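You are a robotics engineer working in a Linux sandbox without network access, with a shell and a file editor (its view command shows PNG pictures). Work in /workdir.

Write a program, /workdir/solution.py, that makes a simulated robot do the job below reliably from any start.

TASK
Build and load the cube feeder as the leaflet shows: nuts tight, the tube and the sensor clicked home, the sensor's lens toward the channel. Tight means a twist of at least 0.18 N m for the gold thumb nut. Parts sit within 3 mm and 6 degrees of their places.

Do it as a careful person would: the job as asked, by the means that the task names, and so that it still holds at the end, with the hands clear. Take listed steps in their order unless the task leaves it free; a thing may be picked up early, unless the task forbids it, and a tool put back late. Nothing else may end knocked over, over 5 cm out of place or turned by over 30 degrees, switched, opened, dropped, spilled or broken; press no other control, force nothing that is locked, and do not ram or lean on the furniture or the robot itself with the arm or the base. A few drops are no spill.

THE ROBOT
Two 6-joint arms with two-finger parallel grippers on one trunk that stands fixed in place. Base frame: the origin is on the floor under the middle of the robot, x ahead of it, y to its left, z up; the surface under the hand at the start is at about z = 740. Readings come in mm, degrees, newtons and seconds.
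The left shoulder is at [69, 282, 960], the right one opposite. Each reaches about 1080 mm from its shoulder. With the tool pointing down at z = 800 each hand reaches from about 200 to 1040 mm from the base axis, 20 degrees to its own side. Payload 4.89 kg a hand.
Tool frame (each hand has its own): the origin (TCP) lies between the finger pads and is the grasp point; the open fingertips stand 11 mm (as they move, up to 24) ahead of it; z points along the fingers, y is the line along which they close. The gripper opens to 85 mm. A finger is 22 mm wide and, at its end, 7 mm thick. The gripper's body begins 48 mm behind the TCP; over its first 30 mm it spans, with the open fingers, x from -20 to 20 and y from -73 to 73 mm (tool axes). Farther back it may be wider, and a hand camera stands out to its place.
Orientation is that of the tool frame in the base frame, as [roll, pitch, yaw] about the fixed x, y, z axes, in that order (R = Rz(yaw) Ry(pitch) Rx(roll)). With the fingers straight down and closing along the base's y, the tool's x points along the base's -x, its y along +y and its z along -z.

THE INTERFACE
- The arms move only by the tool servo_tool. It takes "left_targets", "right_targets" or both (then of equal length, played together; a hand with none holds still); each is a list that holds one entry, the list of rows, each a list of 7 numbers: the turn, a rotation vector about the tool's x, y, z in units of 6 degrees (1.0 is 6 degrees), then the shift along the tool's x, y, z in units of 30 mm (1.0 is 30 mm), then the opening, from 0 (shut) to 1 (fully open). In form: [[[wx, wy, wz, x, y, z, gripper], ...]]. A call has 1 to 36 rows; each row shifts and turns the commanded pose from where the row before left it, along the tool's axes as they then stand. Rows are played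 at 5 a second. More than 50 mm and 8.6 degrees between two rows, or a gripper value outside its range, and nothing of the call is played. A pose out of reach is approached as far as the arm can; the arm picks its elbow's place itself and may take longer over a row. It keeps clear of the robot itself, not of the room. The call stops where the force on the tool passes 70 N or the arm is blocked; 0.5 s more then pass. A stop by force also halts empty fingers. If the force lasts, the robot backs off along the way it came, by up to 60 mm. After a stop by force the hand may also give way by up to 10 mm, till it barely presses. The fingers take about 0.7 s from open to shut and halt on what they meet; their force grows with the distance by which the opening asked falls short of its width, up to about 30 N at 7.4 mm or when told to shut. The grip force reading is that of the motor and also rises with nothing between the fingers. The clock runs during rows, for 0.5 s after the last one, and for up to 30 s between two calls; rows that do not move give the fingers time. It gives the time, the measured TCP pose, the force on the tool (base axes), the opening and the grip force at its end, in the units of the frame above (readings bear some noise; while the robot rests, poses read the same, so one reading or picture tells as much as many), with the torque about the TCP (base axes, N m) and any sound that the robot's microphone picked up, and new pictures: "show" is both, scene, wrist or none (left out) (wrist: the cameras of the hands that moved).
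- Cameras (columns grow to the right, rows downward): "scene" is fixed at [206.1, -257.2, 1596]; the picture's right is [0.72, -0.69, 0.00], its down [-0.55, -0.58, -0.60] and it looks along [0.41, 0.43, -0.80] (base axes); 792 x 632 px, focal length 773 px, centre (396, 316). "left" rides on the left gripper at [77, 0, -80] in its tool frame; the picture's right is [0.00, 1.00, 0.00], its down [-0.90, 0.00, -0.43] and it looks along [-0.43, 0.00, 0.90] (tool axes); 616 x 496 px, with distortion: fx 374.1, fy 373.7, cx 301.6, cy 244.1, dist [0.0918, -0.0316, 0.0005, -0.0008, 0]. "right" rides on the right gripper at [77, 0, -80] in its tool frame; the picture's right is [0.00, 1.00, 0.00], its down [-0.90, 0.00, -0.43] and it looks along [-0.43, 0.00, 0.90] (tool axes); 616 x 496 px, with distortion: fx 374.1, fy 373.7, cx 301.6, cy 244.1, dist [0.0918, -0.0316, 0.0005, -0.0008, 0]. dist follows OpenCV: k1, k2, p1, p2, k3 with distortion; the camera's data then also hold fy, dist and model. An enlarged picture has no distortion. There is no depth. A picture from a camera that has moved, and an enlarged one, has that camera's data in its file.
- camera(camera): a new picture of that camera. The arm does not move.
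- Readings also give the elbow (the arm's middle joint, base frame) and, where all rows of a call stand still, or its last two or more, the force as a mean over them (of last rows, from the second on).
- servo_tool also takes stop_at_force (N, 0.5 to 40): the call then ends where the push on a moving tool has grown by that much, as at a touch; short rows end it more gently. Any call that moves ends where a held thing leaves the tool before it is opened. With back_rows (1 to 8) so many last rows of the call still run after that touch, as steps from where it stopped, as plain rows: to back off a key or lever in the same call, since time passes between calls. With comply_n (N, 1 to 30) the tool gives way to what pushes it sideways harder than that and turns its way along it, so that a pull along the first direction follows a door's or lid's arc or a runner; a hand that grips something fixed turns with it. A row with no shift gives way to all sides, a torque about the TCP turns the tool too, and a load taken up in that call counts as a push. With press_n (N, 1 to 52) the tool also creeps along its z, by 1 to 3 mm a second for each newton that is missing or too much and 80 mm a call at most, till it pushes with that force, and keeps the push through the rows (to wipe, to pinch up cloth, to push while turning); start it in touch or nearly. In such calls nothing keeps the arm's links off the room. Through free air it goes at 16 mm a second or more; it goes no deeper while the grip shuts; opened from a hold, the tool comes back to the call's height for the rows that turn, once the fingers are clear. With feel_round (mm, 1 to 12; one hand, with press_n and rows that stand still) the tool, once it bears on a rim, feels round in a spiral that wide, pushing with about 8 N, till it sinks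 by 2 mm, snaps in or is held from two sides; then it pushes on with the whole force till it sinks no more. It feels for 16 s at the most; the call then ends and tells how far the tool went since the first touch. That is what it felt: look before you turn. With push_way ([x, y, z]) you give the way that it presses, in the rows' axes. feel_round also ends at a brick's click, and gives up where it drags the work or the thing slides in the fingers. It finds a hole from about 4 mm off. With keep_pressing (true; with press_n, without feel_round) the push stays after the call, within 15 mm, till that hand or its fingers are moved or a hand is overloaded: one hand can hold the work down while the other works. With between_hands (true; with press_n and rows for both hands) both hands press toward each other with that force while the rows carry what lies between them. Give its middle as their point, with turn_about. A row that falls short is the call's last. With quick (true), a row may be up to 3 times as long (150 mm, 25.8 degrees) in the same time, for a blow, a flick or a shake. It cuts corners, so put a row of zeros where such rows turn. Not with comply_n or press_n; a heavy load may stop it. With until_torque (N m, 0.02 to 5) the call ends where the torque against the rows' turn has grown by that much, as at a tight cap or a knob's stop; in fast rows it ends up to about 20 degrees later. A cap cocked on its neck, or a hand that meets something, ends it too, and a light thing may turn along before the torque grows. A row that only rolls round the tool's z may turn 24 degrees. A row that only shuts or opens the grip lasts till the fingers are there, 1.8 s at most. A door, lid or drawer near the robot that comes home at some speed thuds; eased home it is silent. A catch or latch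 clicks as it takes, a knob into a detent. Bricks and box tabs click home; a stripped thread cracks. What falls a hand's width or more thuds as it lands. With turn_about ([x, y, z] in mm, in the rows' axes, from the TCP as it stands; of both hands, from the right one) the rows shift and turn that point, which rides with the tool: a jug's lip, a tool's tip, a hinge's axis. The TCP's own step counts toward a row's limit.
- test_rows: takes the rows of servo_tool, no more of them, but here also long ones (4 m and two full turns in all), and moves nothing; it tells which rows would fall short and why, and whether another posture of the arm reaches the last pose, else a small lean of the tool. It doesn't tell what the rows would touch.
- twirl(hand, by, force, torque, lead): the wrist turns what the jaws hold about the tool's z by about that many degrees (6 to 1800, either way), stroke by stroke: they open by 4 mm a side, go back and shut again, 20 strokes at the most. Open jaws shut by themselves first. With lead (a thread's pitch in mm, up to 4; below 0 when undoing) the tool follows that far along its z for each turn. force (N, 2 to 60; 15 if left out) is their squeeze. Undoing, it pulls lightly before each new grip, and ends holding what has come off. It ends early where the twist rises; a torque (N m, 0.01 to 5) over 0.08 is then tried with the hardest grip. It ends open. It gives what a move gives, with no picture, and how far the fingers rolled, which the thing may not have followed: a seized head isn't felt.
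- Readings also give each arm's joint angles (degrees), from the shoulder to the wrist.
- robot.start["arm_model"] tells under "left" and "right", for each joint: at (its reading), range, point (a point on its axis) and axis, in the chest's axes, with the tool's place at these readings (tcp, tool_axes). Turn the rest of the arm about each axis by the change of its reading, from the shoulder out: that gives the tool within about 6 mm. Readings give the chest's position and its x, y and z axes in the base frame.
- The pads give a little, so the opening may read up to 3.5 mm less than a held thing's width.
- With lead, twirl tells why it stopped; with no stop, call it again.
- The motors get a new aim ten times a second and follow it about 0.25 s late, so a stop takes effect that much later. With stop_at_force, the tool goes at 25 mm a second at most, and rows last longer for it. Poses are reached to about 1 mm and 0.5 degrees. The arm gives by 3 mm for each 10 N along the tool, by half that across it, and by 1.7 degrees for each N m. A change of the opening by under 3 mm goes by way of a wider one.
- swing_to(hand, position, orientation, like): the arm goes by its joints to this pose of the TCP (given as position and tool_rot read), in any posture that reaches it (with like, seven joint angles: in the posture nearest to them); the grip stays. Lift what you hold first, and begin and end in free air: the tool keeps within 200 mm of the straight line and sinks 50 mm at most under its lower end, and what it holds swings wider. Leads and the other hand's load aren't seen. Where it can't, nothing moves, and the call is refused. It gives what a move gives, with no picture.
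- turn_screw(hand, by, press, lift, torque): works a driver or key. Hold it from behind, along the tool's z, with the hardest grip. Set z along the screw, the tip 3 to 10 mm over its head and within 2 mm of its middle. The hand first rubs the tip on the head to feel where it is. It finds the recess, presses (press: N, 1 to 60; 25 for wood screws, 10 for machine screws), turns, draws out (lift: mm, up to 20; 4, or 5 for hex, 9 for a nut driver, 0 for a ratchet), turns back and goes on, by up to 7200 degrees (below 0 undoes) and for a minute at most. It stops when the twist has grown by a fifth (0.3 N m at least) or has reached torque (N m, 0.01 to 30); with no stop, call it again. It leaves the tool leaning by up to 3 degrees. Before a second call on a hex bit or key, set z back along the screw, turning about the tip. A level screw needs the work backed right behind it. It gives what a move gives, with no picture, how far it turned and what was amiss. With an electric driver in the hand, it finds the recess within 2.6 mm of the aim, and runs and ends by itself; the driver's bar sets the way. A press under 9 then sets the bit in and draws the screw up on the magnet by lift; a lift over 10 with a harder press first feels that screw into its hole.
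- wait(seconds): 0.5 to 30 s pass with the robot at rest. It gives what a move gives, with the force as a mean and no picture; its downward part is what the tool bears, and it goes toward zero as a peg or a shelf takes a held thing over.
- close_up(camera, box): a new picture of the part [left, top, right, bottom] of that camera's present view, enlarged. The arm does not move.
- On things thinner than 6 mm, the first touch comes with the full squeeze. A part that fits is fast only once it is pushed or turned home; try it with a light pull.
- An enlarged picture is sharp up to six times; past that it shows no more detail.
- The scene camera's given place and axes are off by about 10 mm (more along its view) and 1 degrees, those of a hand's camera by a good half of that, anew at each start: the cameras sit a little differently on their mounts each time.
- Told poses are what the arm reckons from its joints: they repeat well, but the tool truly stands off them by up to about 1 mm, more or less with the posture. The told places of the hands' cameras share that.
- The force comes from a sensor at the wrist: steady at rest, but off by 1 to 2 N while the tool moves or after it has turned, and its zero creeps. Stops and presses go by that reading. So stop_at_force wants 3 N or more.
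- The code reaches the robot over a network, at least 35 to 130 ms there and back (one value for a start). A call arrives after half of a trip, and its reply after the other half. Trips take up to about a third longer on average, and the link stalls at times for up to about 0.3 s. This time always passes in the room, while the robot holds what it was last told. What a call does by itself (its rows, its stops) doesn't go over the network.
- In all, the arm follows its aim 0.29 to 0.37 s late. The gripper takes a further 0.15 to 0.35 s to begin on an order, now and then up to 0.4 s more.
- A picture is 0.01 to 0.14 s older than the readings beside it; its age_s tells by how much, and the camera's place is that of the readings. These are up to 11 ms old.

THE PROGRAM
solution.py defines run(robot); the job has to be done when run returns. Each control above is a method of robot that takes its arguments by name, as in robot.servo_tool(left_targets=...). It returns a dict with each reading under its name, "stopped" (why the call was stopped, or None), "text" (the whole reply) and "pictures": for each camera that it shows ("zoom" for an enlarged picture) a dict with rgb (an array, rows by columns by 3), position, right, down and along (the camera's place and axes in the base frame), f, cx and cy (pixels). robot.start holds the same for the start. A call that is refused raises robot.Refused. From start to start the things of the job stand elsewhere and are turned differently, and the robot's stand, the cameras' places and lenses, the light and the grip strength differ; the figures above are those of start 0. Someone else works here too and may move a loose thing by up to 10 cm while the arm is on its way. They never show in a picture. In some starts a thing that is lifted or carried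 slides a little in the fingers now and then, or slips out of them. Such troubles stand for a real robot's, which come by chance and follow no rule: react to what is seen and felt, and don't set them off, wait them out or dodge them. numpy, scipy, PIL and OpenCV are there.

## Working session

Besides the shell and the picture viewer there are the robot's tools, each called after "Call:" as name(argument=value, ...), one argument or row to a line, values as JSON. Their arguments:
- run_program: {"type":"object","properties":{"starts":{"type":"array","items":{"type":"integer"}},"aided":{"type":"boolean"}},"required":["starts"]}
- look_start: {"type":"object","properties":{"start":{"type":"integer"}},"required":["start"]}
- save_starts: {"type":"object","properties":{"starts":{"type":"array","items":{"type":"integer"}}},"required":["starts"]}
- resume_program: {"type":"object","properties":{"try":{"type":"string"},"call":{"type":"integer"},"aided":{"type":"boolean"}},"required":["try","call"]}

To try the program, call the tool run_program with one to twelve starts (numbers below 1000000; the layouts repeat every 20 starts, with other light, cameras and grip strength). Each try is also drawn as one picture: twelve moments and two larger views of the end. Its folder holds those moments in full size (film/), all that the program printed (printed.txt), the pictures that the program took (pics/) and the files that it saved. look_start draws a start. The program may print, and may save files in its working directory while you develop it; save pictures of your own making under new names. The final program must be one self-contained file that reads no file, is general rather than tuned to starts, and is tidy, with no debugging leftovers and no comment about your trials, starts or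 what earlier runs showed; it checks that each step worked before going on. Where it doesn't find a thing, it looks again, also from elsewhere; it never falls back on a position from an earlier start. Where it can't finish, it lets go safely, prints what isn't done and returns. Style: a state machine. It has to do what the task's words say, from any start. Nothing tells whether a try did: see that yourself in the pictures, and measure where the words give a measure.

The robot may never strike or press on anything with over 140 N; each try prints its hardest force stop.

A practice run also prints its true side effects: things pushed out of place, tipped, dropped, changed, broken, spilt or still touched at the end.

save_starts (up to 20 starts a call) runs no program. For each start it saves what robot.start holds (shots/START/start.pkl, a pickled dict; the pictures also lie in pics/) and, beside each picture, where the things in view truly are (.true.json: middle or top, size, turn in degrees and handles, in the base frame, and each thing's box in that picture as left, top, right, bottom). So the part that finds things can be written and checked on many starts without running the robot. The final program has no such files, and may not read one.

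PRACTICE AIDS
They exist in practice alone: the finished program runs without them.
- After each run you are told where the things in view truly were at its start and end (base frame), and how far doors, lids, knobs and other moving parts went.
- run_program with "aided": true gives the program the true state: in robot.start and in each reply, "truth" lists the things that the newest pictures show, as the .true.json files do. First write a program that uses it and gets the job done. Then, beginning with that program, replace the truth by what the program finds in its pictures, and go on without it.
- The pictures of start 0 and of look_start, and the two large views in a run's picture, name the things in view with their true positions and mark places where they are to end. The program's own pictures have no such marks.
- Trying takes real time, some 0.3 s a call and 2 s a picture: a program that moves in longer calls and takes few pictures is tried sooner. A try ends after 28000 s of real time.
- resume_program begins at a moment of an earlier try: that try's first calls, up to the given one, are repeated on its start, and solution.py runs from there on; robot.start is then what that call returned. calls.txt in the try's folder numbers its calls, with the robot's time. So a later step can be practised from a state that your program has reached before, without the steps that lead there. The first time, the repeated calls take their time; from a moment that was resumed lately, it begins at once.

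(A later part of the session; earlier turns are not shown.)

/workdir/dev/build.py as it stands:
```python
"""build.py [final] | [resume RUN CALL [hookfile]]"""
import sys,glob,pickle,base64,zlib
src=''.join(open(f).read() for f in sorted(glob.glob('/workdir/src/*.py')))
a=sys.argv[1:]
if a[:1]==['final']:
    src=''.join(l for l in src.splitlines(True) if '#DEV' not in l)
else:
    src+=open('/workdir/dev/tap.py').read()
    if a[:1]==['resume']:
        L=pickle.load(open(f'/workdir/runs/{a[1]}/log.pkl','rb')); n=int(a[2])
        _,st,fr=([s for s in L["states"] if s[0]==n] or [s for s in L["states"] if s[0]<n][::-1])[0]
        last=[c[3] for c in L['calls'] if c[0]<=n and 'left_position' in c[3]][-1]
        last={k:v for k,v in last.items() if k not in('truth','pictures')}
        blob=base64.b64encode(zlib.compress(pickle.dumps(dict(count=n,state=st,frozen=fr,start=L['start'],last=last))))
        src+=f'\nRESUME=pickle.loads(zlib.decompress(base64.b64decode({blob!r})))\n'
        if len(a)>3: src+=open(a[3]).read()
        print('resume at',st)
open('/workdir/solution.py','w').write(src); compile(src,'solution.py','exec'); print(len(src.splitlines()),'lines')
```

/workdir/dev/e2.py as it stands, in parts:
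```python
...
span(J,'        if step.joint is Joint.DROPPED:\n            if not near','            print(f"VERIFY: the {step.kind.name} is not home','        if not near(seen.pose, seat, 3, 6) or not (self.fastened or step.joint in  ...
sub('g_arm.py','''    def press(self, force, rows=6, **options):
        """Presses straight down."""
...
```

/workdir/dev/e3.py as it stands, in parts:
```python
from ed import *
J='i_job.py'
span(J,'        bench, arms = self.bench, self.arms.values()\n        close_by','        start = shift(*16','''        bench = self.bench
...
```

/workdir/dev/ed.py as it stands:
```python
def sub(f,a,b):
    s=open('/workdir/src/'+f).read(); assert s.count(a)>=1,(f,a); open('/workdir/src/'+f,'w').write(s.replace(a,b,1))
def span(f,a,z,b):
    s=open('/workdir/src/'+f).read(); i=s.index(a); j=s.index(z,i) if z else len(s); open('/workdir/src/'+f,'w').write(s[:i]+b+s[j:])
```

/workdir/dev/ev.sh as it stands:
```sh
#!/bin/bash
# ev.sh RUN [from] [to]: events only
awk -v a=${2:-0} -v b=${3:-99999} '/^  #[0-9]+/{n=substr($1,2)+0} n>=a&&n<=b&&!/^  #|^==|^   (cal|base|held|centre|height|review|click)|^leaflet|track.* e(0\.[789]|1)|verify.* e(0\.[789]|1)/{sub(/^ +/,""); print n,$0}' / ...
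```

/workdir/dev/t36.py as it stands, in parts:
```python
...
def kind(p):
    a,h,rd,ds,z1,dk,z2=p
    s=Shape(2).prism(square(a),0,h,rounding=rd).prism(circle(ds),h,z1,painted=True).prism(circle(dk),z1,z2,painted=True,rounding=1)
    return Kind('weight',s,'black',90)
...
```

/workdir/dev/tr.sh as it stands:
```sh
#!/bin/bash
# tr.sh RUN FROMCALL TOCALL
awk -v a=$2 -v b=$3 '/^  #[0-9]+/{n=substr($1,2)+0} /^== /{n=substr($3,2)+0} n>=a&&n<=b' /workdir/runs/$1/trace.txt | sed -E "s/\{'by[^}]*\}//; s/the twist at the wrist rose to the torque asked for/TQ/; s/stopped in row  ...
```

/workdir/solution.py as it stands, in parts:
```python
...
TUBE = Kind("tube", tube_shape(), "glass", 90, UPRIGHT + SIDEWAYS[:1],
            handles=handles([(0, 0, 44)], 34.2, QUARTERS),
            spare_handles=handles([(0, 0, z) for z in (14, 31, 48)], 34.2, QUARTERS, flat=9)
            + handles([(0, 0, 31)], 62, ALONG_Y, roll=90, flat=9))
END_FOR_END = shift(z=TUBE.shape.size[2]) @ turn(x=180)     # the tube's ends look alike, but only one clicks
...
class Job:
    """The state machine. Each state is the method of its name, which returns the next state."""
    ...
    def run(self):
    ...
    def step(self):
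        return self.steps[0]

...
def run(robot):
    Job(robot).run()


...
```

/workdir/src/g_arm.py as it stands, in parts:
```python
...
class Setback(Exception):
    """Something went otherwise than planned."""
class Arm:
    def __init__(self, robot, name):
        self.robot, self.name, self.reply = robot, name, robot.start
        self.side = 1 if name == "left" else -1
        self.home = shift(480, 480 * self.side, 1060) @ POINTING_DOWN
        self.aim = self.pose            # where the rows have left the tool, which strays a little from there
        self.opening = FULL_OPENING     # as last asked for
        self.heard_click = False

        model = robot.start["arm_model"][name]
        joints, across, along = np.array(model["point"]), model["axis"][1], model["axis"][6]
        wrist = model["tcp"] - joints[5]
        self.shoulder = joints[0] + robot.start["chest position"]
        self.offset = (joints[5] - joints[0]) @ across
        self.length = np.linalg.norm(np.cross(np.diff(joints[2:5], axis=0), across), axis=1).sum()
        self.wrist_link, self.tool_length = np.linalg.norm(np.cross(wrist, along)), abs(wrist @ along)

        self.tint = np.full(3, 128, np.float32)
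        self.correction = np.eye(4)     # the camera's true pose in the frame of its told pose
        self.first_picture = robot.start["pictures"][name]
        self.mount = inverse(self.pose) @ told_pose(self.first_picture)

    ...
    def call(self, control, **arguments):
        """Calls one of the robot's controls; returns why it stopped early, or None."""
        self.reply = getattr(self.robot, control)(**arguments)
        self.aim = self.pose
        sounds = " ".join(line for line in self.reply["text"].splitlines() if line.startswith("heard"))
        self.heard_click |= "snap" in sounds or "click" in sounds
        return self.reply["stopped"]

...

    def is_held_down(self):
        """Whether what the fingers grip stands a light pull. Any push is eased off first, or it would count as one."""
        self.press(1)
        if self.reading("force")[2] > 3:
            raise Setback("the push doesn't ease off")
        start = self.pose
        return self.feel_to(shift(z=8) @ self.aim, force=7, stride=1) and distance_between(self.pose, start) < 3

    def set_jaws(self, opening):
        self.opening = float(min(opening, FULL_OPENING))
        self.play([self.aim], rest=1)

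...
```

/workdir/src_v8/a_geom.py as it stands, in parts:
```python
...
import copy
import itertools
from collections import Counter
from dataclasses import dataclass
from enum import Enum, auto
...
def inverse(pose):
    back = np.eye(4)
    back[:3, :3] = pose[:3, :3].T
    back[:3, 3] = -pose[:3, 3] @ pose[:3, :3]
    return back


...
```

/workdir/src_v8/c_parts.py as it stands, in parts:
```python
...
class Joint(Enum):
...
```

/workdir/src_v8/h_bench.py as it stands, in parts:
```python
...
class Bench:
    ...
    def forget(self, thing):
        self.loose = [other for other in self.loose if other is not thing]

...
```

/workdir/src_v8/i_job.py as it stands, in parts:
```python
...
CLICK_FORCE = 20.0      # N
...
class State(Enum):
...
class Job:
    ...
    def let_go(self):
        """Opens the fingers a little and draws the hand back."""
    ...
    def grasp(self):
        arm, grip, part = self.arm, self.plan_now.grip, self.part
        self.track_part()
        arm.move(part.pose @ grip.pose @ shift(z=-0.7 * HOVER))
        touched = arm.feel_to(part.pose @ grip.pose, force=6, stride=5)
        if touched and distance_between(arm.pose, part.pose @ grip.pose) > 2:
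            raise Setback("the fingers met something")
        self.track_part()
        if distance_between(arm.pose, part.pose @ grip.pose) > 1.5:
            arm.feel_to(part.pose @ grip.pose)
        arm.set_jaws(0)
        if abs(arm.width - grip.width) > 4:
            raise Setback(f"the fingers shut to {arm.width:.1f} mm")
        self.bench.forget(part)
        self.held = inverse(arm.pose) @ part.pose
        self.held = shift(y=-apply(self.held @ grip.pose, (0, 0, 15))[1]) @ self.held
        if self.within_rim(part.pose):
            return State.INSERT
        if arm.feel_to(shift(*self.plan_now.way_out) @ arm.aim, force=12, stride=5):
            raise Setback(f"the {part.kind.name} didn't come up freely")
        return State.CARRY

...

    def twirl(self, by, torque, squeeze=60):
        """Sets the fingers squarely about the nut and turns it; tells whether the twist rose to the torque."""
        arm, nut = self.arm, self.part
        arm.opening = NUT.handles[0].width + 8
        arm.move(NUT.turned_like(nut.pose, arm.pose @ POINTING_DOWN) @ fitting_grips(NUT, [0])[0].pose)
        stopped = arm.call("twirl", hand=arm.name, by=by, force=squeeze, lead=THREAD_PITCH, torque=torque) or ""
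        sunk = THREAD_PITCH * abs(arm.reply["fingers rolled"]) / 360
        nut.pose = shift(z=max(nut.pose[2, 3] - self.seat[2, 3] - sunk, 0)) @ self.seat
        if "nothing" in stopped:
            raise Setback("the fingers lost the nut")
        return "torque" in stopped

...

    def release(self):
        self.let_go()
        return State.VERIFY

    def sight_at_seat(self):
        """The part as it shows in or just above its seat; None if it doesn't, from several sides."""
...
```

```bash
cd /workdir; dev/tr.sh 046_start173 466 530 | cut -c1-190 | head -70; ls runs/046_start173/pics/*zoom.png | sed 's/.*\///;s/_zoom.png//' | tr '\n' ' '
```

```text
#467 l n16  t1254 p[778.7 160.1 980.1] r[-179.7 -10.1 179.8] f[0.4 0.9 -0.3] tz0.03 w85.2 g0 
base feeder [745.1 159.3 772. ] yaw -90.0 lean 0.0 e0.95 c0.87 [ 0.42 -0.28  0.4 ]
base bridge [746.2 159.2 795.8] yaw -89.9 lean 0.0 e0.85 c0.70 [ 1.56 -0.35  0.03]
== CHOOSE @470 tube
== PLAN @470 tube
plan left pitch 0 leans 0 0 flaw 0.0 width 34 opening 58 to 0  [0. 0. 0.]
== APPROACH @470 tube
#471 l n7  t1257 p[746.3 159.4 906.0] r[180.0 0.1 -179.7] f[0.9 1.0 0.2] tz0.00 w58.4 g0 
== GRASP @472 tube
track tube [745.5 158.7 823.8] yaw -89.6 lean 0.0 e0.99 c0.04 [-0.73 -0.55  0.  ]
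#474 l n3  t1259 p[745.6 158.4 889.5] r[180.0 0.1 -179.7] f[0.3 0.3 0.5] tz0.00 w58.4 g0 
#475 l n9  t1262 p[745.6 158.5 851.7] r[180.0 0.0 -179.7] f[0.0 0.3 -0.2] tz0.01 w58.4 g0 
track tube [745.8 158.7 823.8] yaw -89.5 lean 0.0 e0.99 c0.25 [0.38 0.02 0.  ]
#477 l n1  t1264 p[745.7 158.9 852.0] r[179.8 0.1 -179.7] f[0.8 2.8 1.5] tz-0.01 w34.0 g22 
== INSERT @477 tube
#478 l n2  t1265 p[745.7 159.0 852.0] r[179.9 0.1 -179.7] f[0.6 1.2 2.4] tz-0.01 w34.0 g22 
height 0.0 [ 0.25 -0.35  0.  ]
== CLICK @478 tube
#479 l n6 {'press_n': 20.0} t1267 p[745.8 159.3 851.0] r[179.9 0.2 -179.7] f[-2.4 4.2 19.0] tz-0.02 w34.0 g22 
click False -1.0
#480 l n6 {'press_n': 1} t1269 p[745.7 159.2 851.2] r[179.7 0.2 -179.7] f[1.4 2.6 1.3] tz0.00 w34.0 g22 
#481 l n9  t1271 p[745.6 159.5 858.6] r[179.9 0.1 -180.0] f[-1.0 0.1 -1.6] tz-0.01 w34.0 g22 
CLICK: the tube didn't click so it is turned over
#482 l n5  t1272 p[746.2 159.3 858.2] r[179.8 0.0 -180.0] f[0.2 1.4 1.3] tz0.01 w34.0 g22 stop 4 force on the tool chan
== RELEASE @482 tube
#483 l n5  t1275 p[745.7 158.5 858.1] r[179.8 0.0 -179.9] f[1.1 0.8 0.3] tz0.00 w44.4 g0 
#484 l n6  t1277 p[745.6 158.5 913.9] r[179.8 0.0 -179.9] f[0.3 -0.1 0.8] tz0.02 w44.4 g0 
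== VERIFY @484 tube
#485 l n6  t1279 p[754.7 159.2 915.0] r[-179.7 9.9 -179.9] f[0.8 -0.1 -0.2] tz0.01 w85.2 g0 
base bridge [745.8 159.2 795.7] yaw -89.9 lean 0.0 e0.73 c0.99 [-0.41 -0.05 -0.04]
verify tube [752.4 158.1 820.4] yaw -89.8 lean 3.4 e0.50 c0.05 [ 2.68  5.81 -3.24] [-1.5 -3.   0.1] [0.53 0.57 0.54]
#488 l n14  t1283 p[750.9 166.5 915.1] r[179.8 9.9 -120.2] f[-0.2 -0.5 -0.4] tz-0.02 w85.2 g0 
base bridge [746.9 159.4 795.4] yaw -89.8 lean 0.0 e0.74 c0.94 [ 1.08  0.27 -0.34]
verify tube [751.6 160.2 830.3] yaw -90.4 lean 3.3 e0.44 c0.38 [-0.34  3.02  6.97] [-3.2 -0.8 -0.6] [0.43 0.63 0.51]
#491 l n23  t1289 p[750.1 152.0 914.7] r[179.8 10.2 120.0] f[1.8 1.2 2.0] tz-0.03 w85.2 g0 
base bridge [745.6 159.5 795.4] yaw -89.9 lean 0.0 e0.70 c0.94 [-1.25  0.08  0.06]
verify tube [754.9 154.8 823.9] yaw -90.7 lean 1.4 e0.29 c0.30 [5.44 9.12 0.43] [-0.3 -1.4 -0.8] [0.44 0.46 0.5]
VERIFY: the tube is not at its seat
== CHOOSE @493 tube
== SEARCH_NEARBY @493 tube
#494 l n14  t1294 p[732.7 159.2 989.4] r[-180.0 -0.2 179.9] f[0.3 0.2 0.7] tz0.00 w85.2 g0 
#496 l n15  t1298 p[748.7 167.0 990.4] r[-179.9 -4.9 -110.2] f[0.2 -1.2 -0.3] tz-0.03 w85.2 g0 
seen sensor stand [715.6 505.2 748.6] yaw 90.0 lean 0.0 e0.75 c0.84 1.0
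#499 l n26  t1304 p[748.5 151.4 990.2] r[-179.9 -4.8 110.0] f[1.2 1.2 2.0] tz0.06 w85.2 g0 
#501 l n15  t1308 p[778.3 160.3 980.2] r[-179.7 -10.2 179.9] f[0.5 0.4 0.5] tz0.03 w85.2 g0 
== SEARCH_CLOSELY @502 tube
#503 l n5  t1310 p[798.3 159.0 935.9] r[179.9 -15.5 179.9] f[0.7 0.4 0.7] tz0.02 w85.2 g0 
#505 l n16  t1314 p[740.7 142.7 945.7] r[-179.9 15.0 -105.2] f[-0.6 -1.3 -0.8] tz-0.03 w85.2 g0 
#507 l n27  t1321 p[740.1 174.8 946.7] r[179.9 14.9 105.1] f[1.6 1.0 2.2] tz-0.04 w85.2 g0 
clue [744.5 159.  811.7] 3
located tube [750.2 158.2 827.5] yaw 0.7 lean 8.0 e0.66 c0.25 -1.7018954924122056 794.2211717473066
located tube [750.1 157.9 826.9] yaw 0.7 lean 8.7 e0.61 c0.24 -1.7758590916014008 793.5346208525833
located tube [750.9 158.3 831.2] yaw 0.8 lean 8.7 e0.51 c0.24 -1.1421046233566976 797.8800510503261
located tube [751.4 158.2 833.1] yaw 0.1 lean 9.5 e0.49 c0.23 -1.885222776972764 799.2710925378096
located tube [750.7 158.2 829.4] yaw 0.4 lean 8.7 e0.56 c0.24 -1.1456662332339071 796.1062947128786
located tube [747.  178.6 800.5] yaw 178.0 lean 81.9 e0.40 c0.11 -4.057108853307742 779.1294491190567
== SEARCH_WIDELY @508 tube
#509 l n17  t1355 p[519.9 250.7 1079.5] r[-180.0 0.1 -180.0] f[0.7 -0.4 1.1] tz0.03 w85.2 g0 
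seen tube [861.7 128.2 757.2] yaw 94.7 lean 90.0 e0.29 c0.55 0.75
#512 l n9  t1359 p[760.3 249.9 1079.6] r[-180.0 0.0 179.9] f[0.4 0.1 0.1] tz0.01 w85.2 g0 
#514 l n8  t1362 p[779.3 60.1 1080.2] r[-180.0 0.1 179.9] f[0.7 0.6 0.5] tz0.01 w85.2 g0 
#516 l n13  t1365 p[821.0 429.7 1079.6] r[180.0 -0.3 155.0] f[0.5 0.5 0.9] tz0.02 w85.2 g0 
#518 l n8  t1368 p[619.5 449.9 1080.3] r[-179.9 0.0 -179.9] f[0.5 -0.1 0.5] tz0.01 w85.2 g0 
#520 l n9  t1371 p[430.1 330.4 1080.4] r[-179.9 0.0 -179.9] f[1.2 0.3 -0.1] tz0.01 w85.2 g0 
seen tube [870.5  95.3 757.2] yaw -179.7 lean 90.0 e0.54 c0.89 0.25
#523 l n8  t1374 p[480.0 480.0 1060.0] r[-179.9 0.0 -179.9] f[0.5 0.4 0.0] tz0.02 w85.2 g0 
#524 r n11  t1377 p[519.4 -130.4 1079.9] r[-179.7 0.0 -179.8] f[-2.7 0.7 0.7] tz-0.03 w85.2 g0 
seen tube [855.2 246.1 757.2] yaw 2.5 lean 90.0 e0.32 c0.84 0.5
#527 r n9  t1381 p[760.1 -130.3 1079.5] r[179.9 -0.1 179.7] f[-2.5 0.7 0.9] tz-0.01 w85.2 g0 
#529 r n8  t1384 p[800.5 -330.0 1079.9] r[-180.0 -0.1 -155.0] f[-2.2 1.7 1.9] tz-0.01 w85.2 g0 
524 527 538 541 544 549 556 558 560 563 574 578 590 594 596 598 600 602 604 606 608 611 613 615 618 629 635 647 649 651 653 655 657 659 662 664 666 668 670 672 675 677 679 
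```

```bash
cd /workdir; cat > dev/x_flip.py <<'E'


class Job2(Job):
    """takes the tube to be upside down at first; doesn't hear clicks"""
    def plan(self):
        if self.step.kind is TUBE and not self.corrections["flipped"]:
            self.corrections["flipped"] += 1
            self.part.pose = self.part.pose @ END_FOR_END
        return Job.plan(self)

    def click(self):
        arm = self.arm
        press = arm.press
        def deaf(*a, **k):
            press(*a, **k)
            if arm.heard_click: print("  really clicked")
            arm.heard_click = False
        arm.press = deaf
        try:
            return Job.click(self)
        finally:
            del arm.press

    def survey(self):
        self.steps = self.steps[:7]
        return Job.survey(self)


_run = lambda robot: Job2(robot).run()
E
python dev/build.py; cat dev/x_flip.py >> solution.py; nproc
```

```text
2262 lines
2
```

Call:
run_program(
  starts=[171,173,165,174],
  aided=true,
)

```text
start 171: the program ran to its end; ended at 1002 s after 355 calls; force stops 0; side effects: none; picture: runs/047_start171/film.png
truly, at the start (base frame, mm): blue pusher middle [525.0, 295.0, 765.0], turned -23.0 degrees; orange bridge middle [723.0, 331.0, 751.0], turned -41.0 degrees; purple cube middle [477.0, 72.0, 752.0], turned 48.0 degrees; white cube middle [549.0, 32.0, 752.0], turned 156.0 degrees; pink cube middle [688.0, -269.0, 752.0], turned -68.0 degrees; steel weight middle [763.0, 0.0, 762.0], turned 45.0 degrees; gold thumb nut middle [716.0, -135.0, 747.0], turned -15.0 degrees; gold thumb nut middle [761.0, 150.0, 747.0], turned 171.0 degrees; magazine tube middle [520.0, -229.0, 771.0], turned 14.0 degrees; green sensor middle [523.0, 135.0, 762.0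], turned -11.0 degrees; sensor stand middle [615.0, 405.0, 748.0], turned -90.0 degrees; feeder leaflet middle [924.0, 60.0, 873.0], turned -90.0 degrees; scrap tray middle [665.0, 600.0, 751.0], turned -93.0 degrees
truly, at the end (base frame, mm): blue pusher middle [645.0, 110.0, 783.0], turned -90.0 degrees; orange bridge middle [645.0, 60.0, 796.0], turned -90.0 degrees; purple cube middle [644.0, 58.0, 770.0], turned 90.0 degrees; white cube middle [549.0, 32.0, 752.0], turned 156.0 degrees; pink cube middle [688.0, -269.0, 752.0], turned -68.0 degrees; gold thumb nut middle [701.0, 60.0, 800.0], turned -4.0 degrees; gold thumb nut middle [589.0, 60.0, 800.0], turned 117.0 degrees; magazine tube middle [644.0, 60.0, 825.0], turned 0.0 degrees; sensor stand middle [615.0, 405.0, 748.0], turned -90.0 degrees; scrap tray middle [665.0, 600.0, 751.0], turned -93.0 degrees; black thumb nut middle [525.0, 745.0, 747.0], turned 90.0 degrees
done 7 real 753 s {'servo_tool': 310, 'camera': 40, 'close_up': 68, 'twirl': 275}
CLICK: the tube didn't click, so it is turned over x1; VERIFY: the tube is not home x1

start 173: the program ran to its end; ended at 1028 s after 374 calls; force stops 0; side effects: none; picture: runs/047_start173/film.png
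truly, at the start (base frame, mm): blue pusher middle [527.0, 433.0, 765.0], turned -121.0 degrees; orange bridge middle [824.0, 451.0, 751.0], turned -177.0 degrees; purple cube middle [627.0, 114.0, 752.0], turned -142.0 degrees; white cube middle [595.0, 212.0, 752.0], turned -168.0 degrees; pink cube middle [526.0, 83.0, 752.0], turned 53.0 degrees; steel weight middle [636.0, -109.0, 762.0], turned 13.0 degrees; gold thumb nut middle [752.0, -281.0, 747.0], turned -44.0 degrees; gold thumb nut middle [793.0, -69.0, 747.0], turned -124.0 degrees; magazine tube middle [733.0, -223.0, 771.0], turned -68.0 degrees; green sensor middle [634.0, 494.0, 762.0], turned -120.0 degrees; sensor stand middle [715.0, 505.0, 748.0], turned -90.0 degrees
truly, at the end (base frame, mm): blue pusher middle [745.0, 210.0, 783.0], turned -90.0 degrees; orange bridge middle [745.0, 160.0, 796.0], turned 90.0 degrees; purple cube middle [744.0, 158.0, 770.0], turned -179.0 degrees; white cube middle [595.0, 212.0, 752.0], turned -168.0 degrees; steel weight middle [636.0, -109.0, 762.0], turned 13.0 degrees; gold thumb nut middle [801.0, 160.0, 800.0], turned 61.0 degrees; gold thumb nut middle [689.0, 160.0, 800.0], turned -119.0 degrees; magazine tube middle [745.0, 160.0, 825.0], turned 180.0 degrees; sensor stand middle [715.0, 505.0, 748.0], turned -90.0 degrees
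done 7 real 769 s {'servo_tool': 327, 'camera': 42, 'close_up': 71, 'twirl': 267}
CLICK: the tube didn't click, so it is turned over x1; VERIFY: the tube is not home x2; GRASP: the tube is no longer where it was x1

start 165: the program ran to its end; ended at 1140 s after 378 calls; force stops 0; side effects: none; picture: runs/047_start165/film.png
truly, at the start (base frame, mm): blue pusher middle [865.0, 153.0, 765.0], turned 82.0 degrees; orange bridge middle [639.0, 224.0, 751.0], turned -40.0 degrees; purple cube middle [886.0, 21.0, 752.0], turned 101.0 degrees; white cube middle [827.0, -168.0, 752.0], turned -163.0 degrees; pink cube middle [693.0, -58.0, 752.0], turned -125.0 degrees; steel weight middle [617.0, 49.0, 762.0], turned 40.0 degrees; gold thumb nut middle [843.0, 69.0, 747.0], turned 174.0 degrees; gold thumb nut middle [743.0, -257.0, 747.0], turned 140.0 degrees; magazine tube middle [761.0, -84.0, 771.0], turned -97.0 degrees; green sensor middle [572.0, 371.0, 762.0], turned -66.0 degrees; sensor stand middle [715.0, 455.0, 748.0], turned -90.0 degrees
truly, at the end (base frame, mm): blue pusher middle [745.0, 160.0, 783.0], turned -90.0 degrees; orange bridge middle [745.0, 110.0, 796.0], turned -89.0 degrees; purple cube middle [745.0, 111.0, 770.0], turned 90.0 degrees; white cube middle [827.0, -168.0, 752.0], turned -163.0 degrees; pink cube middle [693.0, -58.0, 752.0], turned -125.0 degrees; steel weight middle [617.0, 49.0, 762.0], turned 40.0 degrees; gold thumb nut middle [689.0, 110.0, 800.0], turned 84.0 degrees; gold thumb nut middle [801.0, 110.0, 800.0], turned -179.0 degrees; magazine tube middle [745.0, 110.0, 825.0], turned -90.0 degrees; green sensor middle [793.0, 35.0, 773.0], turned -90.0 degrees; sensor stand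 middle [715.0, 455.0, 748.0], turned -90.0 degrees
done 7 real 873 s {'servo_tool': 357, 'camera': 38, 'close_up': 68, 'twirl': 349}
CLICK: the tube didn't click, so it is turned over x1; VERIFY: the tube is not home x1

start 174: the program ran to its end; ended at 987 s after 366 calls; force stops 0; side effects: none; picture: runs/047_start174/film.png
truly, at the start (base frame, mm): blue pusher middle [659.0, 233.0, 765.0], turned -117.0 degrees; orange bridge middle [451.0, 153.0, 751.0], turned -162.0 degrees; purple cube middle [708.0, -273.0, 752.0], turned 125.0 degrees; white cube middle [788.0, -311.0, 752.0], turned 121.0 degrees; pink cube middle [596.0, -334.0, 752.0], turned 56.0 degrees; steel weight middle [506.0, -24.0, 762.0], turned 25.0 degrees; gold thumb nut middle [564.0, -182.0, 747.0], turned 51.0 degrees; gold thumb nut middle [666.0, -181.0, 747.0], turned 12.0 degrees; magazine tube middle [519.0, -110.0, 771.0], turned 126.0 degrees; green sensor middle [598.0, 166.0, 762.0], turned 97.0 degrees; feeder leaflet middle [908.0, 1.0, 873.0], turned -93.0 degrees; sensor stand middle [615.0, 355.0, 748.0], turned -90.0 degrees
truly, at the end (base frame, mm): blue pusher middle [644.0, 61.0, 783.0], turned -90.0 degrees; orange bridge middle [645.0, 10.0, 796.0], turned -90.0 degrees; purple cube middle [645.0, 11.0, 770.0], turned 90.0 degrees; white cube middle [788.0, -311.0, 752.0], turned 121.0 degrees; pink cube middle [596.0, -334.0, 752.0], turned 56.0 degrees; steel weight middle [506.0, -24.0, 762.0], turned 25.0 degrees; gold thumb nut middle [589.0, 10.0, 800.0], turned 21.0 degrees; gold thumb nut middle [701.0, 10.0, 800.0], turned 13.0 degrees; magazine tube middle [645.0, 9.0, 825.0], turned 90.0 degrees; green sensor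 middle [693.0, -65.0, 772.0], turned -91.0 degrees; sensor stand middle [615.0, 355.0, 748.0], turned -90.0 degrees; scrap tray middle [665.0, 550.0, 751.0], turned -93.0 degrees; black thumb nut middle [525.0, 695.0, 747.0], turned 90.0 degrees
done 7 real 746 s {'servo_tool': 310, 'camera': 42, 'close_up': 71, 'twirl': 264}
CLICK: the tube didn't click, so it is turned over x1; VERIFY: the tube is not home x1
```

```bash
cd /workdir; for s in 171 165 174; do grep -A7 "== CLICK" runs/047_start$s/trace.txt | sed -E "s/stopped in row ([0-9]+) \([a-z]+ hand\): the force on the tool changed by as much as was asked; the commanded pose[^|]*/STOP \1/; s/ servo//; s/, / /g; s/^ +//" | cut -c1-220; done; grep -h "heard" runs/047*/trace.txt | sed 's/.*heard/heard/' | sed -E 's/[0-9.]+/N/g' | sort | uniq -c
```

```text
== CLICK @96 sensor
#97 r n6 {'press_n': 20.0} t177 p[693.0 -14.4 797.3] r[-179.8 0.4 -179.9] f[-4.9 -2.9 18.8] tz-0.05 w22.1 g24 
really clicked
click False -0.54
#98 r n6 {'press_n': 1} t179 p[693.0 -14.5 797.3] r[-179.9 0.4 -179.9] f[-0.5 -0.3 2.2] tz-0.04 w22.1 g24 
#99 r n9 {'stop_at_force': 7} t181 p[693.0 -14.4 797.3] r[-179.8 0.3 -179.8] f[-0.9 -0.3 -0.3] tz0.01 w22.1 g24 STOP 6
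== RELEASE @99 sensor
#100 r n5  t184 p[693.1 -14.5 797.3] r[-179.8 0.3 -179.8] f[-0.6 0.1 -0.2] tz0.00 w31.9 g0 
--
== CLICK @249 tube
#250 l n6 {'press_n': 20.0} t808 p[644.4 59.9 851.6] r[-180.0 0.1 -179.9] f[-3.3 1.7 19.6] tz-0.04 w34.1 g24 
click False 0.21
#251 l n6 {'press_n': 1} t810 p[644.4 59.9 851.7] r[-180.0 0.1 -179.9] f[0.5 -0.6 0.1] tz-0.01 w34.1 g24 
#252 l n9 {'stop_at_force': 7} t812 p[644.7 60.2 859.0] r[-179.9 0.0 -179.9] f[-0.2 -1.5 -0.6] tz-0.01 w34.1 g24 
CLICK: the tube didn't click so it is turned over
#253 l n5 {'stop_at_force': 5.0} t814 p[644.7 59.9 851.9] r[179.9 0.1 -179.9] f[-0.2 0.2 0.2] tz0.01 w34.1 g23 
== RELEASE @253 tube
--
== CLICK @315 tube
#316 r n6 {'press_n': 20.0} t937 p[644.6 59.6 852.4] r[-179.8 0.0 179.9] f[-7.6 -6.3 19.5] tz-0.01 w34.1 g24 
really clicked
click False 0.96
#317 r n6 {'press_n': 1} t939 p[644.6 59.6 852.4] r[-179.8 0.0 179.9] f[-3.5 -3.0 0.4] tz-0.02 w34.1 g24 
#318 r n9 {'stop_at_force': 7} t941 p[645.1 59.7 853.0] r[180.0 0.0 180.0] f[0.0 0.3 2.0] tz-0.01 w34.1 g24 heard: pop | STOP 6
== RELEASE @318 tube
#319 r n5  t944 p[644.9 59.9 852.0] r[-179.9 -0.1 180.0] f[0.3 0.6 -0.5] tz-0.01 w43.9 g0 
== CLICK @95 sensor
#96 l n6 {'press_n': 20.0} t176 p[793.4 34.4 797.1] r[179.9 0.1 179.8] f[-5.1 2.8 18.8] tz-0.01 w22.1 g24 
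really clicked
click False 0.08
#97 l n6 {'press_n': 1} t178 p[793.4 34.4 797.1] r[179.9 0.2 179.8] f[-0.4 0.6 2.6] tz0.01 w22.1 g24 
#98 l n9 {'stop_at_force': 7} t180 p[793.6 34.2 798.0] r[179.9 0.1 179.8] f[-1.1 0.3 0.9] tz0.00 w22.1 g24 heard: pop | STOP 6
== RELEASE @98 sensor
#99 l n5  t182 p[793.4 34.3 796.8] r[179.9 0.0 179.8] f[-0.1 -0.4 -1.0] tz0.01 w32.4 g0 
--
== CLICK @274 tube
#275 l n6 {'press_n': 20.0} t964 p[742.9 109.4 852.4] r[-179.8 1.8 -179.0] f[1.4 -0.1 18.3] tz-0.01 w34.1 g24 
click False 0.22
#276 l n6 {'press_n': 1} t966 p[742.5 109.4 852.5] r[-179.8 1.9 -179.0] f[2.7 -0.2 1.7] tz-0.06 w34.1 g24 
#277 l n9 {'stop_at_force': 7} t968 p[742.1 109.8 859.4] r[-179.8 2.2 -179.1] f[2.8 0.8 -1.4] tz-0.06 w34.1 g23 
CLICK: the tube didn't click so it is turned over
#278 l n6 {'stop_at_force': 5.0} t970 p[743.9 109.6 852.8] r[-179.9 0.1 -179.2] f[1.7 -0.2 2.1] tz0.00 w34.1 g23 
== RELEASE @278 tube
--
== CLICK @333 tube
#334 l n6 {'press_n': 20.0} t1073 p[743.7 109.8 852.2] r[-179.8 -0.1 -178.5] f[-4.9 1.1 20.1] tz-0.01 w34.3 g23 
really clicked
click False 0.86
#335 l n6 {'press_n': 1} t1074 p[743.7 109.8 852.2] r[-179.8 -0.1 -178.5] f[-0.3 0.2 2.5] tz-0.02 w34.3 g24 
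#336 l n9 {'stop_at_force': 7} t1076 p[743.7 109.9 853.1] r[-179.7 -0.1 -178.5] f[-0.5 -0.2 1.3] tz-0.03 w34.3 g23 heard: pop | STOP 6
== RELEASE @336 tube
#337 l n5  t1079 p[743.7 110.0 852.1] r[-179.7 -0.1 -178.5] f[-0.4 0.2 -0.4] tz-0.01 w44.4 g0 
== CLICK @111 sensor
#112 r n6 {'press_n': 20.0} t194 p[693.0 -65.2 805.0] r[179.8 0.0 89.3] f[-5.3 -2.1 18.6] tz-0.02 w24.0 g38 
really clicked
click False -0.26
#113 r n6 {'press_n': 1} t196 p[692.9 -65.2 805.1] r[179.7 0.0 89.3] f[-0.8 0.1 2.7] tz-0.02 w24.0 g38 
#114 r n9 {'stop_at_force': 7} t197 p[692.9 -65.2 805.1] r[179.8 0.0 89.3] f[-0.2 0.2 1.5] tz0.01 w24.0 g39 STOP 6
== RELEASE @114 sensor
#115 r n5  t200 p[692.9 -65.2 805.0] r[179.8 0.0 89.3] f[-0.1 0.0 0.8] tz0.01 w34.1 g0 
--
== CLICK @261 tube
#262 l n6 {'press_n': 20.0} t807 p[644.9 9.5 852.7] r[-180.0 0.0 179.8] f[-4.1 2.0 18.5] tz0.03 w34.1 g39 
click False 0.51
#263 l n6 {'press_n': 1} t808 p[644.8 9.6 852.9] r[-179.9 0.1 179.8] f[-0.4 0.0 0.4] tz0.01 w34.1 g39 
#264 l n9 {'stop_at_force': 7} t811 p[644.9 9.4 860.5] r[-179.9 0.2 179.8] f[-0.4 0.2 -0.4] tz0.00 w34.1 g38 
CLICK: the tube didn't click so it is turned over
#265 l n6 {'stop_at_force': 5.0} t813 p[644.8 10.4 852.8] r[180.0 0.1 179.8] f[0.0 0.6 3.1] tz0.01 w34.1 g38 
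== RELEASE @265 tube
--
== CLICK @320 tube
#321 l n6 {'press_n': 20.0} t914 p[644.4 9.7 852.9] r[180.0 0.0 -179.6] f[-5.5 3.6 19.5] tz-0.02 w34.1 g39 
really clicked
click False 0.88
#322 l n6 {'press_n': 1} t916 p[644.5 9.7 853.0] r[180.0 0.0 -179.6] f[-3.1 2.6 1.6] tz-0.02 w34.1 g38 
#323 l n9 {'stop_at_force': 7} t918 p[644.3 9.4 853.5] r[179.9 0.0 -179.6] f[-0.1 -0.1 1.7] tz0.01 w34.1 g39 heard: pop | STOP 6
== RELEASE @323 tube
#324 l n5  t921 p[644.8 9.2 853.2] r[179.9 -0.1 -179.6] f[-0.3 0.1 -0.2] tz0.00 w44.4 g0 
      5 heard: pop | stopped in row N (left hand): the force on the tool changed by as much as was asked; the commanded pose now lies on the row's line, as far along as the tool got
      1 heard: pop | stopped in row N (right hand): the force on the tool changed by as much as was asked; the commanded pose now lies on the row's line, as far along as the tool got
      2 heard: snap
      3 heard: snap | stopped in row N (left hand): the force on the tool changed by as much as was asked; the commanded pose now lies on the row's line, as far along as the tool got
      1 heard: snap | stopped in row N (right hand): it sank and bears again, or is held from two sides; the commanded pose is now the measured one
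      2 heard: snap | stopped in row N (right hand): the force on the tool changed by as much as was asked; the commanded pose now lies on the row's line, as far along as the tool got
```

```bash
cd /workdir; grep -n "== CLICK" runs/047_start173/trace.txt; dev/ev.sh 047_start173 270 374 | grep -v "^[0-9]* seen" | head -40; grep -h twirl runs/047_start171/trace.txt | sed -E "s/p\[.*tz/tz/; s/the twist at the wrist rose to the torque asked for/TQ/; s/'lead': 1.0, //" | cut -c1-200
```

```text
126:== CLICK @101 sensor
364:== CLICK @269 tube
447:== CLICK @328 tube
272 CLICK: the tube didn't click, so it is turned over
276 VERIFY: the tube is not home
276 plan left pitch 140 leans 40 50 flaw 0.0 w 34 o 58 to 90 relay 
293 plan right pitch 50 leans 40 50 flaw 0.0 w 34 o 58 to 0 relay 
311 plan left pitch 0 leans 0 0 flaw 0.0 w 34 o 58 to 0 
329 really clicked
334 VERIFY: the tube is not home
334 plan left pitch 0 leans 1 0 flaw 0.0 w 34 o 58 to 0 [0. 0. 0.]
337 track tube [746 160 820] y90 L1.4 e0.65 c0.03 [0.99 0.23 0. ]
337 GRASP: the tube is no longer where it was
341 done: tube clicked into the bridge
344 plan left pitch 0 leans 0 0 flaw 0.0 w 25 o 49 to 0 
365 foot 1.20
365 done: purple cube in the tube
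371 foot 1.00
  #148 twirl l n0 {'by': 900, 'force': 15, 'torque': 0.1} t322 tz-0.11 w37.9 g0 fingers rolled: 900.0 | strokes: 6
  #150 twirl l n0 {'by': 900, 'force': 15, 'torque': 0.1} t388 tz-0.09 w37.9 g0 fingers rolled: 900.0 | strokes: 6
  #152 twirl l n0 {'by': 900, 'force': 15, 'torque': 0.1} t424 tz-0.01 w37.9 g0 fingers rolled: 222.0 | strokes: 4 | stopped: TQ
  #154 twirl l n0 {'by': 150, 'force': 60, 'torque': 0.32} t446 tz-0.05 w37.7 g0 fingers rolled: 150.0 | strokes: 3
  #156 twirl l n0 {'by': 40, 'force': 60, 'torque': 0.22} t462 tz-0.06 w39.1 g0 fingers rolled: 8.0 | strokes: 2 | stopped: TQ
  #182 twirl r n0 {'by': 900, 'force': 15, 'torque': 0.1} t568 tz-0.04 w37.9 g0 fingers rolled: 900.0 | strokes: 6
  #184 twirl r n0 {'by': 900, 'force': 15, 'torque': 0.1} t633 tz-0.04 w37.9 g0 fingers rolled: 900.0 | strokes: 6
  #186 twirl r n0 {'by': 900, 'force': 15, 'torque': 0.1} t669 tz-0.03 w37.9 g0 fingers rolled: 232.0 | strokes: 4 | stopped: TQ
  #188 twirl r n0 {'by': 150, 'force': 60, 'torque': 0.32} t681 tz-0.05 w37.7 g0 fingers rolled: 150.0 | strokes: 2
  #190 twirl r n0 {'by': 40, 'force': 60, 'torque': 0.22} t707 tz-0.05 w39.1 g0 fingers rolled: 1.0 | strokes: 2 | stopped: TQ
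```

```bash
cd /workdir/dev; grep -l "heard:[^|]*pop" ../runs/*/trace.txt | tr '\n' ' '; cat ../runs/*/trace.txt | grep -o "heard:[^|]*" | sed 's/ *$//' | sort | uniq -c | sort -rn | head -20
python - <<'E'
from ed import *
span('g_arm.py','    def is_held_down(self):','    def set_jaws','')
sub('g_arm.py','        self.heard_click = False\n','        self.latched = False            # whether a catch was last heard to take, and not to let go\n')
sub('g_arm.py','''        self.heard_click |= "snap" in sounds or "click" in sounds
''','''        for sound in re.findall("snap|click|pop", sounds):
            self.latched = sound != "pop"
''')
sub('a_geom.py','import itertools\n','import itertools\nimport re\n')
sub('i_job.py','        arm.heard_click = False\n','        arm.latched = False\n')
span('i_job.py','    def click(self):','    def twirl(','''    def click(self):
        """Presses the part home. If it isn't heard to click it is put in anew, and then the tube is turned over."""
        self.arm.press(CLICK_FORCE)
        print("   click", self.arm.latched, round(self.height, 2))  #DEV
        if not self.arm.latched:
            self.tries["silences"] += 1
            if self.part.kind is not TUBE or self.tries["silences"] % 2:
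                raise Setback(f"the {self.part.kind.name} didn't click")
            print("CLICK: the tube didn't click, so it is turned over")
            self.held = self.held @ END_FOR_END
        return State.RELEASE

''')
sub('i_job.py','''    def release(self):
        self.let_go()
''','''    def release(self):
        self.let_go()
        if self.step.joint is Joint.CLICKED:
            self.fastened = self.arm.latched
''')
sub('i_job.py','''        self.bench.forget(part)
        self.held = inverse(arm.pose) @ part.pose
''','''        self.bench.forget(part)
        self.fastened = False
        self.held = inverse(arm.pose) @ part.pose
''')
E
grep -n "heard_click\|is_held_down" ../src/*.py; sed -n '/== VERIFY @33/,/done: tube/p' ../runs/047_start173/trace.txt | grep -v "^  #" | cut -c1-200
```

```text
../runs/047_start165/trace.txt ../runs/047_start171/trace.txt ../runs/047_start173/trace.txt ../runs/047_start174/trace.txt     224 heard: snap
     82 heard: thud
      6 heard: pop
      2 heard: thud, thud
      1 heard: thud, thud, thud
== VERIFY @333 tube
   base bridge [745.2 160.1 795.7] yaw -89.8 lean 0.0 e0.73 c0.99 [0.22 0.22 0.22]
   verify tube [745.1 160.1 820.6] yaw 90.3 lean 1.4 e0.78 c0.09 [-0.12  0.85 -3.04] [1.4 0.1 0.1] [0.83, 0.47, 0.51]
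VERIFY: the tube is not home
== CHOOSE @336 tube
== PLAN @336 tube
   plan left pitch 0 leans 1 0 flaw 0.0 width 34 opening 58 to 0  [0. 0. 0.]
== APPROACH @336 tube
== GRASP @338 tube
   track tube [746.1 160.3 820.6] yaw 90.1 lean 1.4 e0.65 c0.03 [0.99 0.23 0.  ]
GRASP: the tube is no longer where it was
== RECOVER @339 tube
== VERIFY @340 tube
   base bridge [744.7 160.  795.8] yaw -89.8 lean 0.0 e0.74 c1.00 [-0.44 -0.1   0.19]
   verify tube [744.8 160.  824.8] yaw 90.1 lean 0.2 e0.96 c0.09 [0.   0.03 0.96] [ 0.2 -0.1 -0. ] [1.01, 0.55, 0.4]
done: tube clicked into the bridge
```

```bash
cd /workdir; cat > dev/x_flip.py <<'E'


class Job2(Job):
    """takes the tube to be upside down at first; doubts each clicked part once"""
    def plan(self):
        if self.step.kind is TUBE and not self.corrections["flipped"]:
            self.corrections["flipped"] += 1
            self.part.pose = self.part.pose @ END_FOR_END
        return Job.plan(self)

    def verify(self):
        if self.step.joint is Joint.CLICKED and self.fastened and not self.tries["doubt"]:
            self.tries["doubt"] += 1
            self.fastened = False
        return Job.verify(self)

    def survey(self):
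        self.steps = self.steps[:6]
        return Job.survey(self)


_run = lambda robot: Job2(robot).run()
E
python dev/build.py; cat dev/x_flip.py >> solution.py
```

```text
2256 lines
```

Call:
run_program(
  starts=[173,166,169,170],
  aided=true,
)

```text
start 173: the program ran to its end; ended at 1218 s after 384 calls; force stops 0; side effects: none; picture: runs/048_start173/film.png
truly, at the start (base frame, mm): blue pusher middle [527.0, 433.0, 765.0], turned -121.0 degrees; orange bridge middle [824.0, 451.0, 751.0], turned -177.0 degrees; purple cube middle [627.0, 114.0, 752.0], turned -142.0 degrees; white cube middle [595.0, 212.0, 752.0], turned -168.0 degrees; pink cube middle [526.0, 83.0, 752.0], turned 53.0 degrees; steel weight middle [636.0, -109.0, 762.0], turned 13.0 degrees; gold thumb nut middle [752.0, -281.0, 747.0], turned -44.0 degrees; gold thumb nut middle [793.0, -69.0, 747.0], turned -124.0 degrees; magazine tube middle [733.0, -223.0, 771.0], turned -68.0 degrees; green sensor middle [634.0, 494.0, 762.0], turned -120.0 degrees; sensor stand middle [715.0, 505.0, 748.0], turned -90.0 degrees
truly, at the end (base frame, mm): blue pusher middle [745.0, 210.0, 783.0], turned -90.0 degrees; orange bridge middle [746.0, 160.0, 796.0], turned 90.0 degrees; purple cube middle [627.0, 114.0, 752.0], turned -142.0 degrees; steel weight middle [636.0, -109.0, 762.0], turned 13.0 degrees; gold thumb nut middle [801.0, 160.0, 800.0], turned 62.0 degrees; gold thumb nut middle [689.0, 160.0, 800.0], turned -150.0 degrees; magazine tube middle [746.0, 160.0, 824.0], turned -180.0 degrees; green sensor middle [793.0, 85.0, 772.0], turned -90.0 degrees; sensor stand middle [715.0, 505.0, 748.0], turned -90.0 degrees
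done 6 real 926 s {'servo_tool': 358, 'camera': 40, 'close_up': 71, 'twirl': 383}
VERIFY: the sensor is not home x1; CLICK: the sensor didn't click x1; TIGHTEN: the nut didn't come tight x1; VERIFY: the nut is not home x1; CARRY: the fingers are empty x1; GRASP: the tube is no longer where it was x1; VERIFY: the tube is not home x1; CLICK: the tube didn't click x1

start 166: the program ran to its end; ended at 1011 s after 371 calls; force stops 0; side effects: none; picture: runs/048_start166/film.png
truly, at the start (base frame, mm): blue pusher middle [663.0, 315.0, 765.0], turned 89.0 degrees; orange bridge middle [470.0, 183.0, 751.0], turned 5.0 degrees; purple cube middle [678.0, -273.0, 752.0], turned 153.0 degrees; white cube middle [616.0, -262.0, 752.0], turned 78.0 degrees; pink cube middle [764.0, -61.0, 752.0], turned 178.0 degrees; steel weight middle [792.0, 87.0, 762.0], turned 12.0 degrees; gold thumb nut middle [548.0, 55.0, 747.0], turned -64.0 degrees; gold thumb nut middle [588.0, -167.0, 747.0], turned -109.0 degrees; magazine tube middle [716.0, -154.0, 771.0], turned 38.0 degrees; green sensor middle [609.0, 275.0, 762.0], turned 125.0 degrees; sensor stand middle [615.0, 405.0, 748.0], turned -90.0 degrees
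truly, at the end (base frame, mm): blue pusher middle [645.0, 109.0, 783.0], turned -90.0 degrees; orange bridge middle [645.0, 60.0, 796.0], turned -90.0 degrees; purple cube middle [678.0, -273.0, 752.0], turned 153.0 degrees; white cube middle [616.0, -262.0, 752.0], turned 78.0 degrees; pink cube middle [764.0, -61.0, 752.0], turned 178.0 degrees; steel weight middle [792.0, 87.0, 762.0], turned 12.0 degrees; gold thumb nut middle [589.0, 60.0, 800.0], turned -132.0 degrees; gold thumb nut middle [701.0, 60.0, 800.0], turned -109.0 degrees; magazine tube middle [645.0, 60.0, 824.0], turned 0.0 degrees; green sensor middle [693.0, -15.0, 772.0], turned -90.0 degrees; sensor stand middle [615.0, 405.0, 748.0], turned -90.0 degrees
done 6 real 770 s {'servo_tool': 322, 'camera': 38, 'close_up': 67, 'twirl': 275}
VERIFY: the sensor is not home x1; CLICK: the sensor didn't click x1; CLICK: the tube didn't click x2; CLICK: the tube didn't click, so it is turned over x1; VERIFY: the tube is not home x2

start 169: the program ran to its end; ended at 1161 s after 399 calls; force stops 0; side effects: none; picture: runs/048_start169/film.png
truly, at the start (base frame, mm): blue pusher middle [663.0, 299.0, 765.0], turned -5.0 degrees; orange bridge middle [855.0, 403.0, 751.0], turned -155.0 degrees; purple cube middle [814.0, -152.0, 752.0], turned 92.0 degrees; white cube middle [529.0, 0.0, 752.0], turned -6.0 degrees; pink cube middle [806.0, -28.0, 752.0], turned 36.0 degrees; steel weight middle [549.0, -149.0, 762.0], turned -93.0 degrees; gold thumb nut middle [706.0, -279.0, 747.0], turned -51.0 degrees; gold thumb nut middle [895.0, -281.0, 747.0], turned -113.0 degrees; magazine tube middle [639.0, -111.0, 771.0], turned 85.0 degrees; green sensor middle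 [486.0, 109.0, 762.0], turned -139.0 degrees; sensor stand middle [665.0, 405.0, 748.0], turned -90.0 degrees
truly, at the end (base frame, mm): blue pusher middle [695.0, 110.0, 783.0], turned -90.0 degrees; orange bridge middle [696.0, 60.0, 796.0], turned 90.0 degrees; purple cube middle [814.0, -152.0, 752.0], turned 92.0 degrees; white cube middle [529.0, 0.0, 752.0], turned -6.0 degrees; pink cube middle [806.0, -28.0, 752.0], turned 36.0 degrees; steel weight middle [549.0, -149.0, 762.0], turned -93.0 degrees; gold thumb nut middle [639.0, 60.0, 800.0], turned -46.0 degrees; gold thumb nut middle [751.0, 60.0, 800.0], turned -103.0 degrees; magazine tube middle [696.0, 60.0, 824.0], turned 90.0 degrees; green sensor middle [743.0, -15.0, 772.0], turned -90.0 degrees; sensor stand middle [665.0, 405.0, 748.0], turned -90.0 degrees; scrap tray middle [715.0, 600.0, 751.0], turned -93.0 degrees
done 6 real 892 s {'servo_tool': 364, 'camera': 40, 'close_up': 68, 'twirl': 347}
VERIFY: the sensor is not home x1; CLICK: the sensor didn't click x1; GRASP: the bridge is no longer where it was x1; CLICK: the tube didn't click x2; CLICK: the tube didn't click, so it is turned over x1; VERIFY: the tube is not home x2

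start 170: the program ran to its end; ended at 1032 s after 391 calls; force stops 0; side effects: none; picture: runs/048_start170/film.png
truly, at the start (base frame, mm): blue pusher middle [560.0, 123.0, 765.0], turned 142.0 degrees; orange bridge middle [763.0, 280.0, 751.0], turned 43.0 degrees; purple cube middle [835.0, -44.0, 752.0], turned -25.0 degrees; white cube middle [786.0, -115.0, 752.0], turned 102.0 degrees; pink cube middle [875.0, 89.0, 752.0], turned 30.0 degrees; steel weight middle [835.0, -121.0, 762.0], turned -123.0 degrees; gold thumb nut middle [624.0, -63.0, 747.0], turned 53.0 degrees; gold thumb nut middle [552.0, 25.0, 747.0], turned 78.0 degrees; magazine tube middle [767.0, -216.0, 771.0], turned -176.0 degrees; green sensor middle [542.0, 209.0, 762.0], turned 55.0 degrees; sensor stand middle [715.0, 405.0, 748.0], turned -90.0 degrees
truly, at the end (base frame, mm): blue pusher middle [745.0, 110.0, 783.0], turned -90.0 degrees; orange bridge middle [745.0, 60.0, 796.0], turned 90.0 degrees; purple cube middle [835.0, -44.0, 752.0], turned -25.0 degrees; white cube middle [786.0, -115.0, 752.0], turned 102.0 degrees; pink cube middle [875.0, 89.0, 752.0], turned 30.0 degrees; steel weight middle [835.0, -121.0, 762.0], turned -123.0 degrees; gold thumb nut middle [689.0, 60.0, 800.0], turned 10.0 degrees; gold thumb nut middle [801.0, 60.0, 800.0], turned 47.0 degrees; magazine tube middle [745.0, 60.0, 824.0], turned 0.0 degrees; green sensor middle [793.0, -15.0, 772.0], turned -90.0 degrees; sensor stand middle [715.0, 405.0, 748.0], turned -90.0 degrees
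done 6 real 790 s {'servo_tool': 339, 'camera': 41, 'close_up': 68, 'twirl': 267}
GRASP: the fingers are empty x1; VERIFY: the sensor is not home x1; CLICK: the sensor didn't click x1; GRASP: the nut is no longer where it was x1; CLICK: the tube didn't click x2; CLICK: the tube didn't click, so it is turned over x1; VERIFY: the tube is not home x2
```

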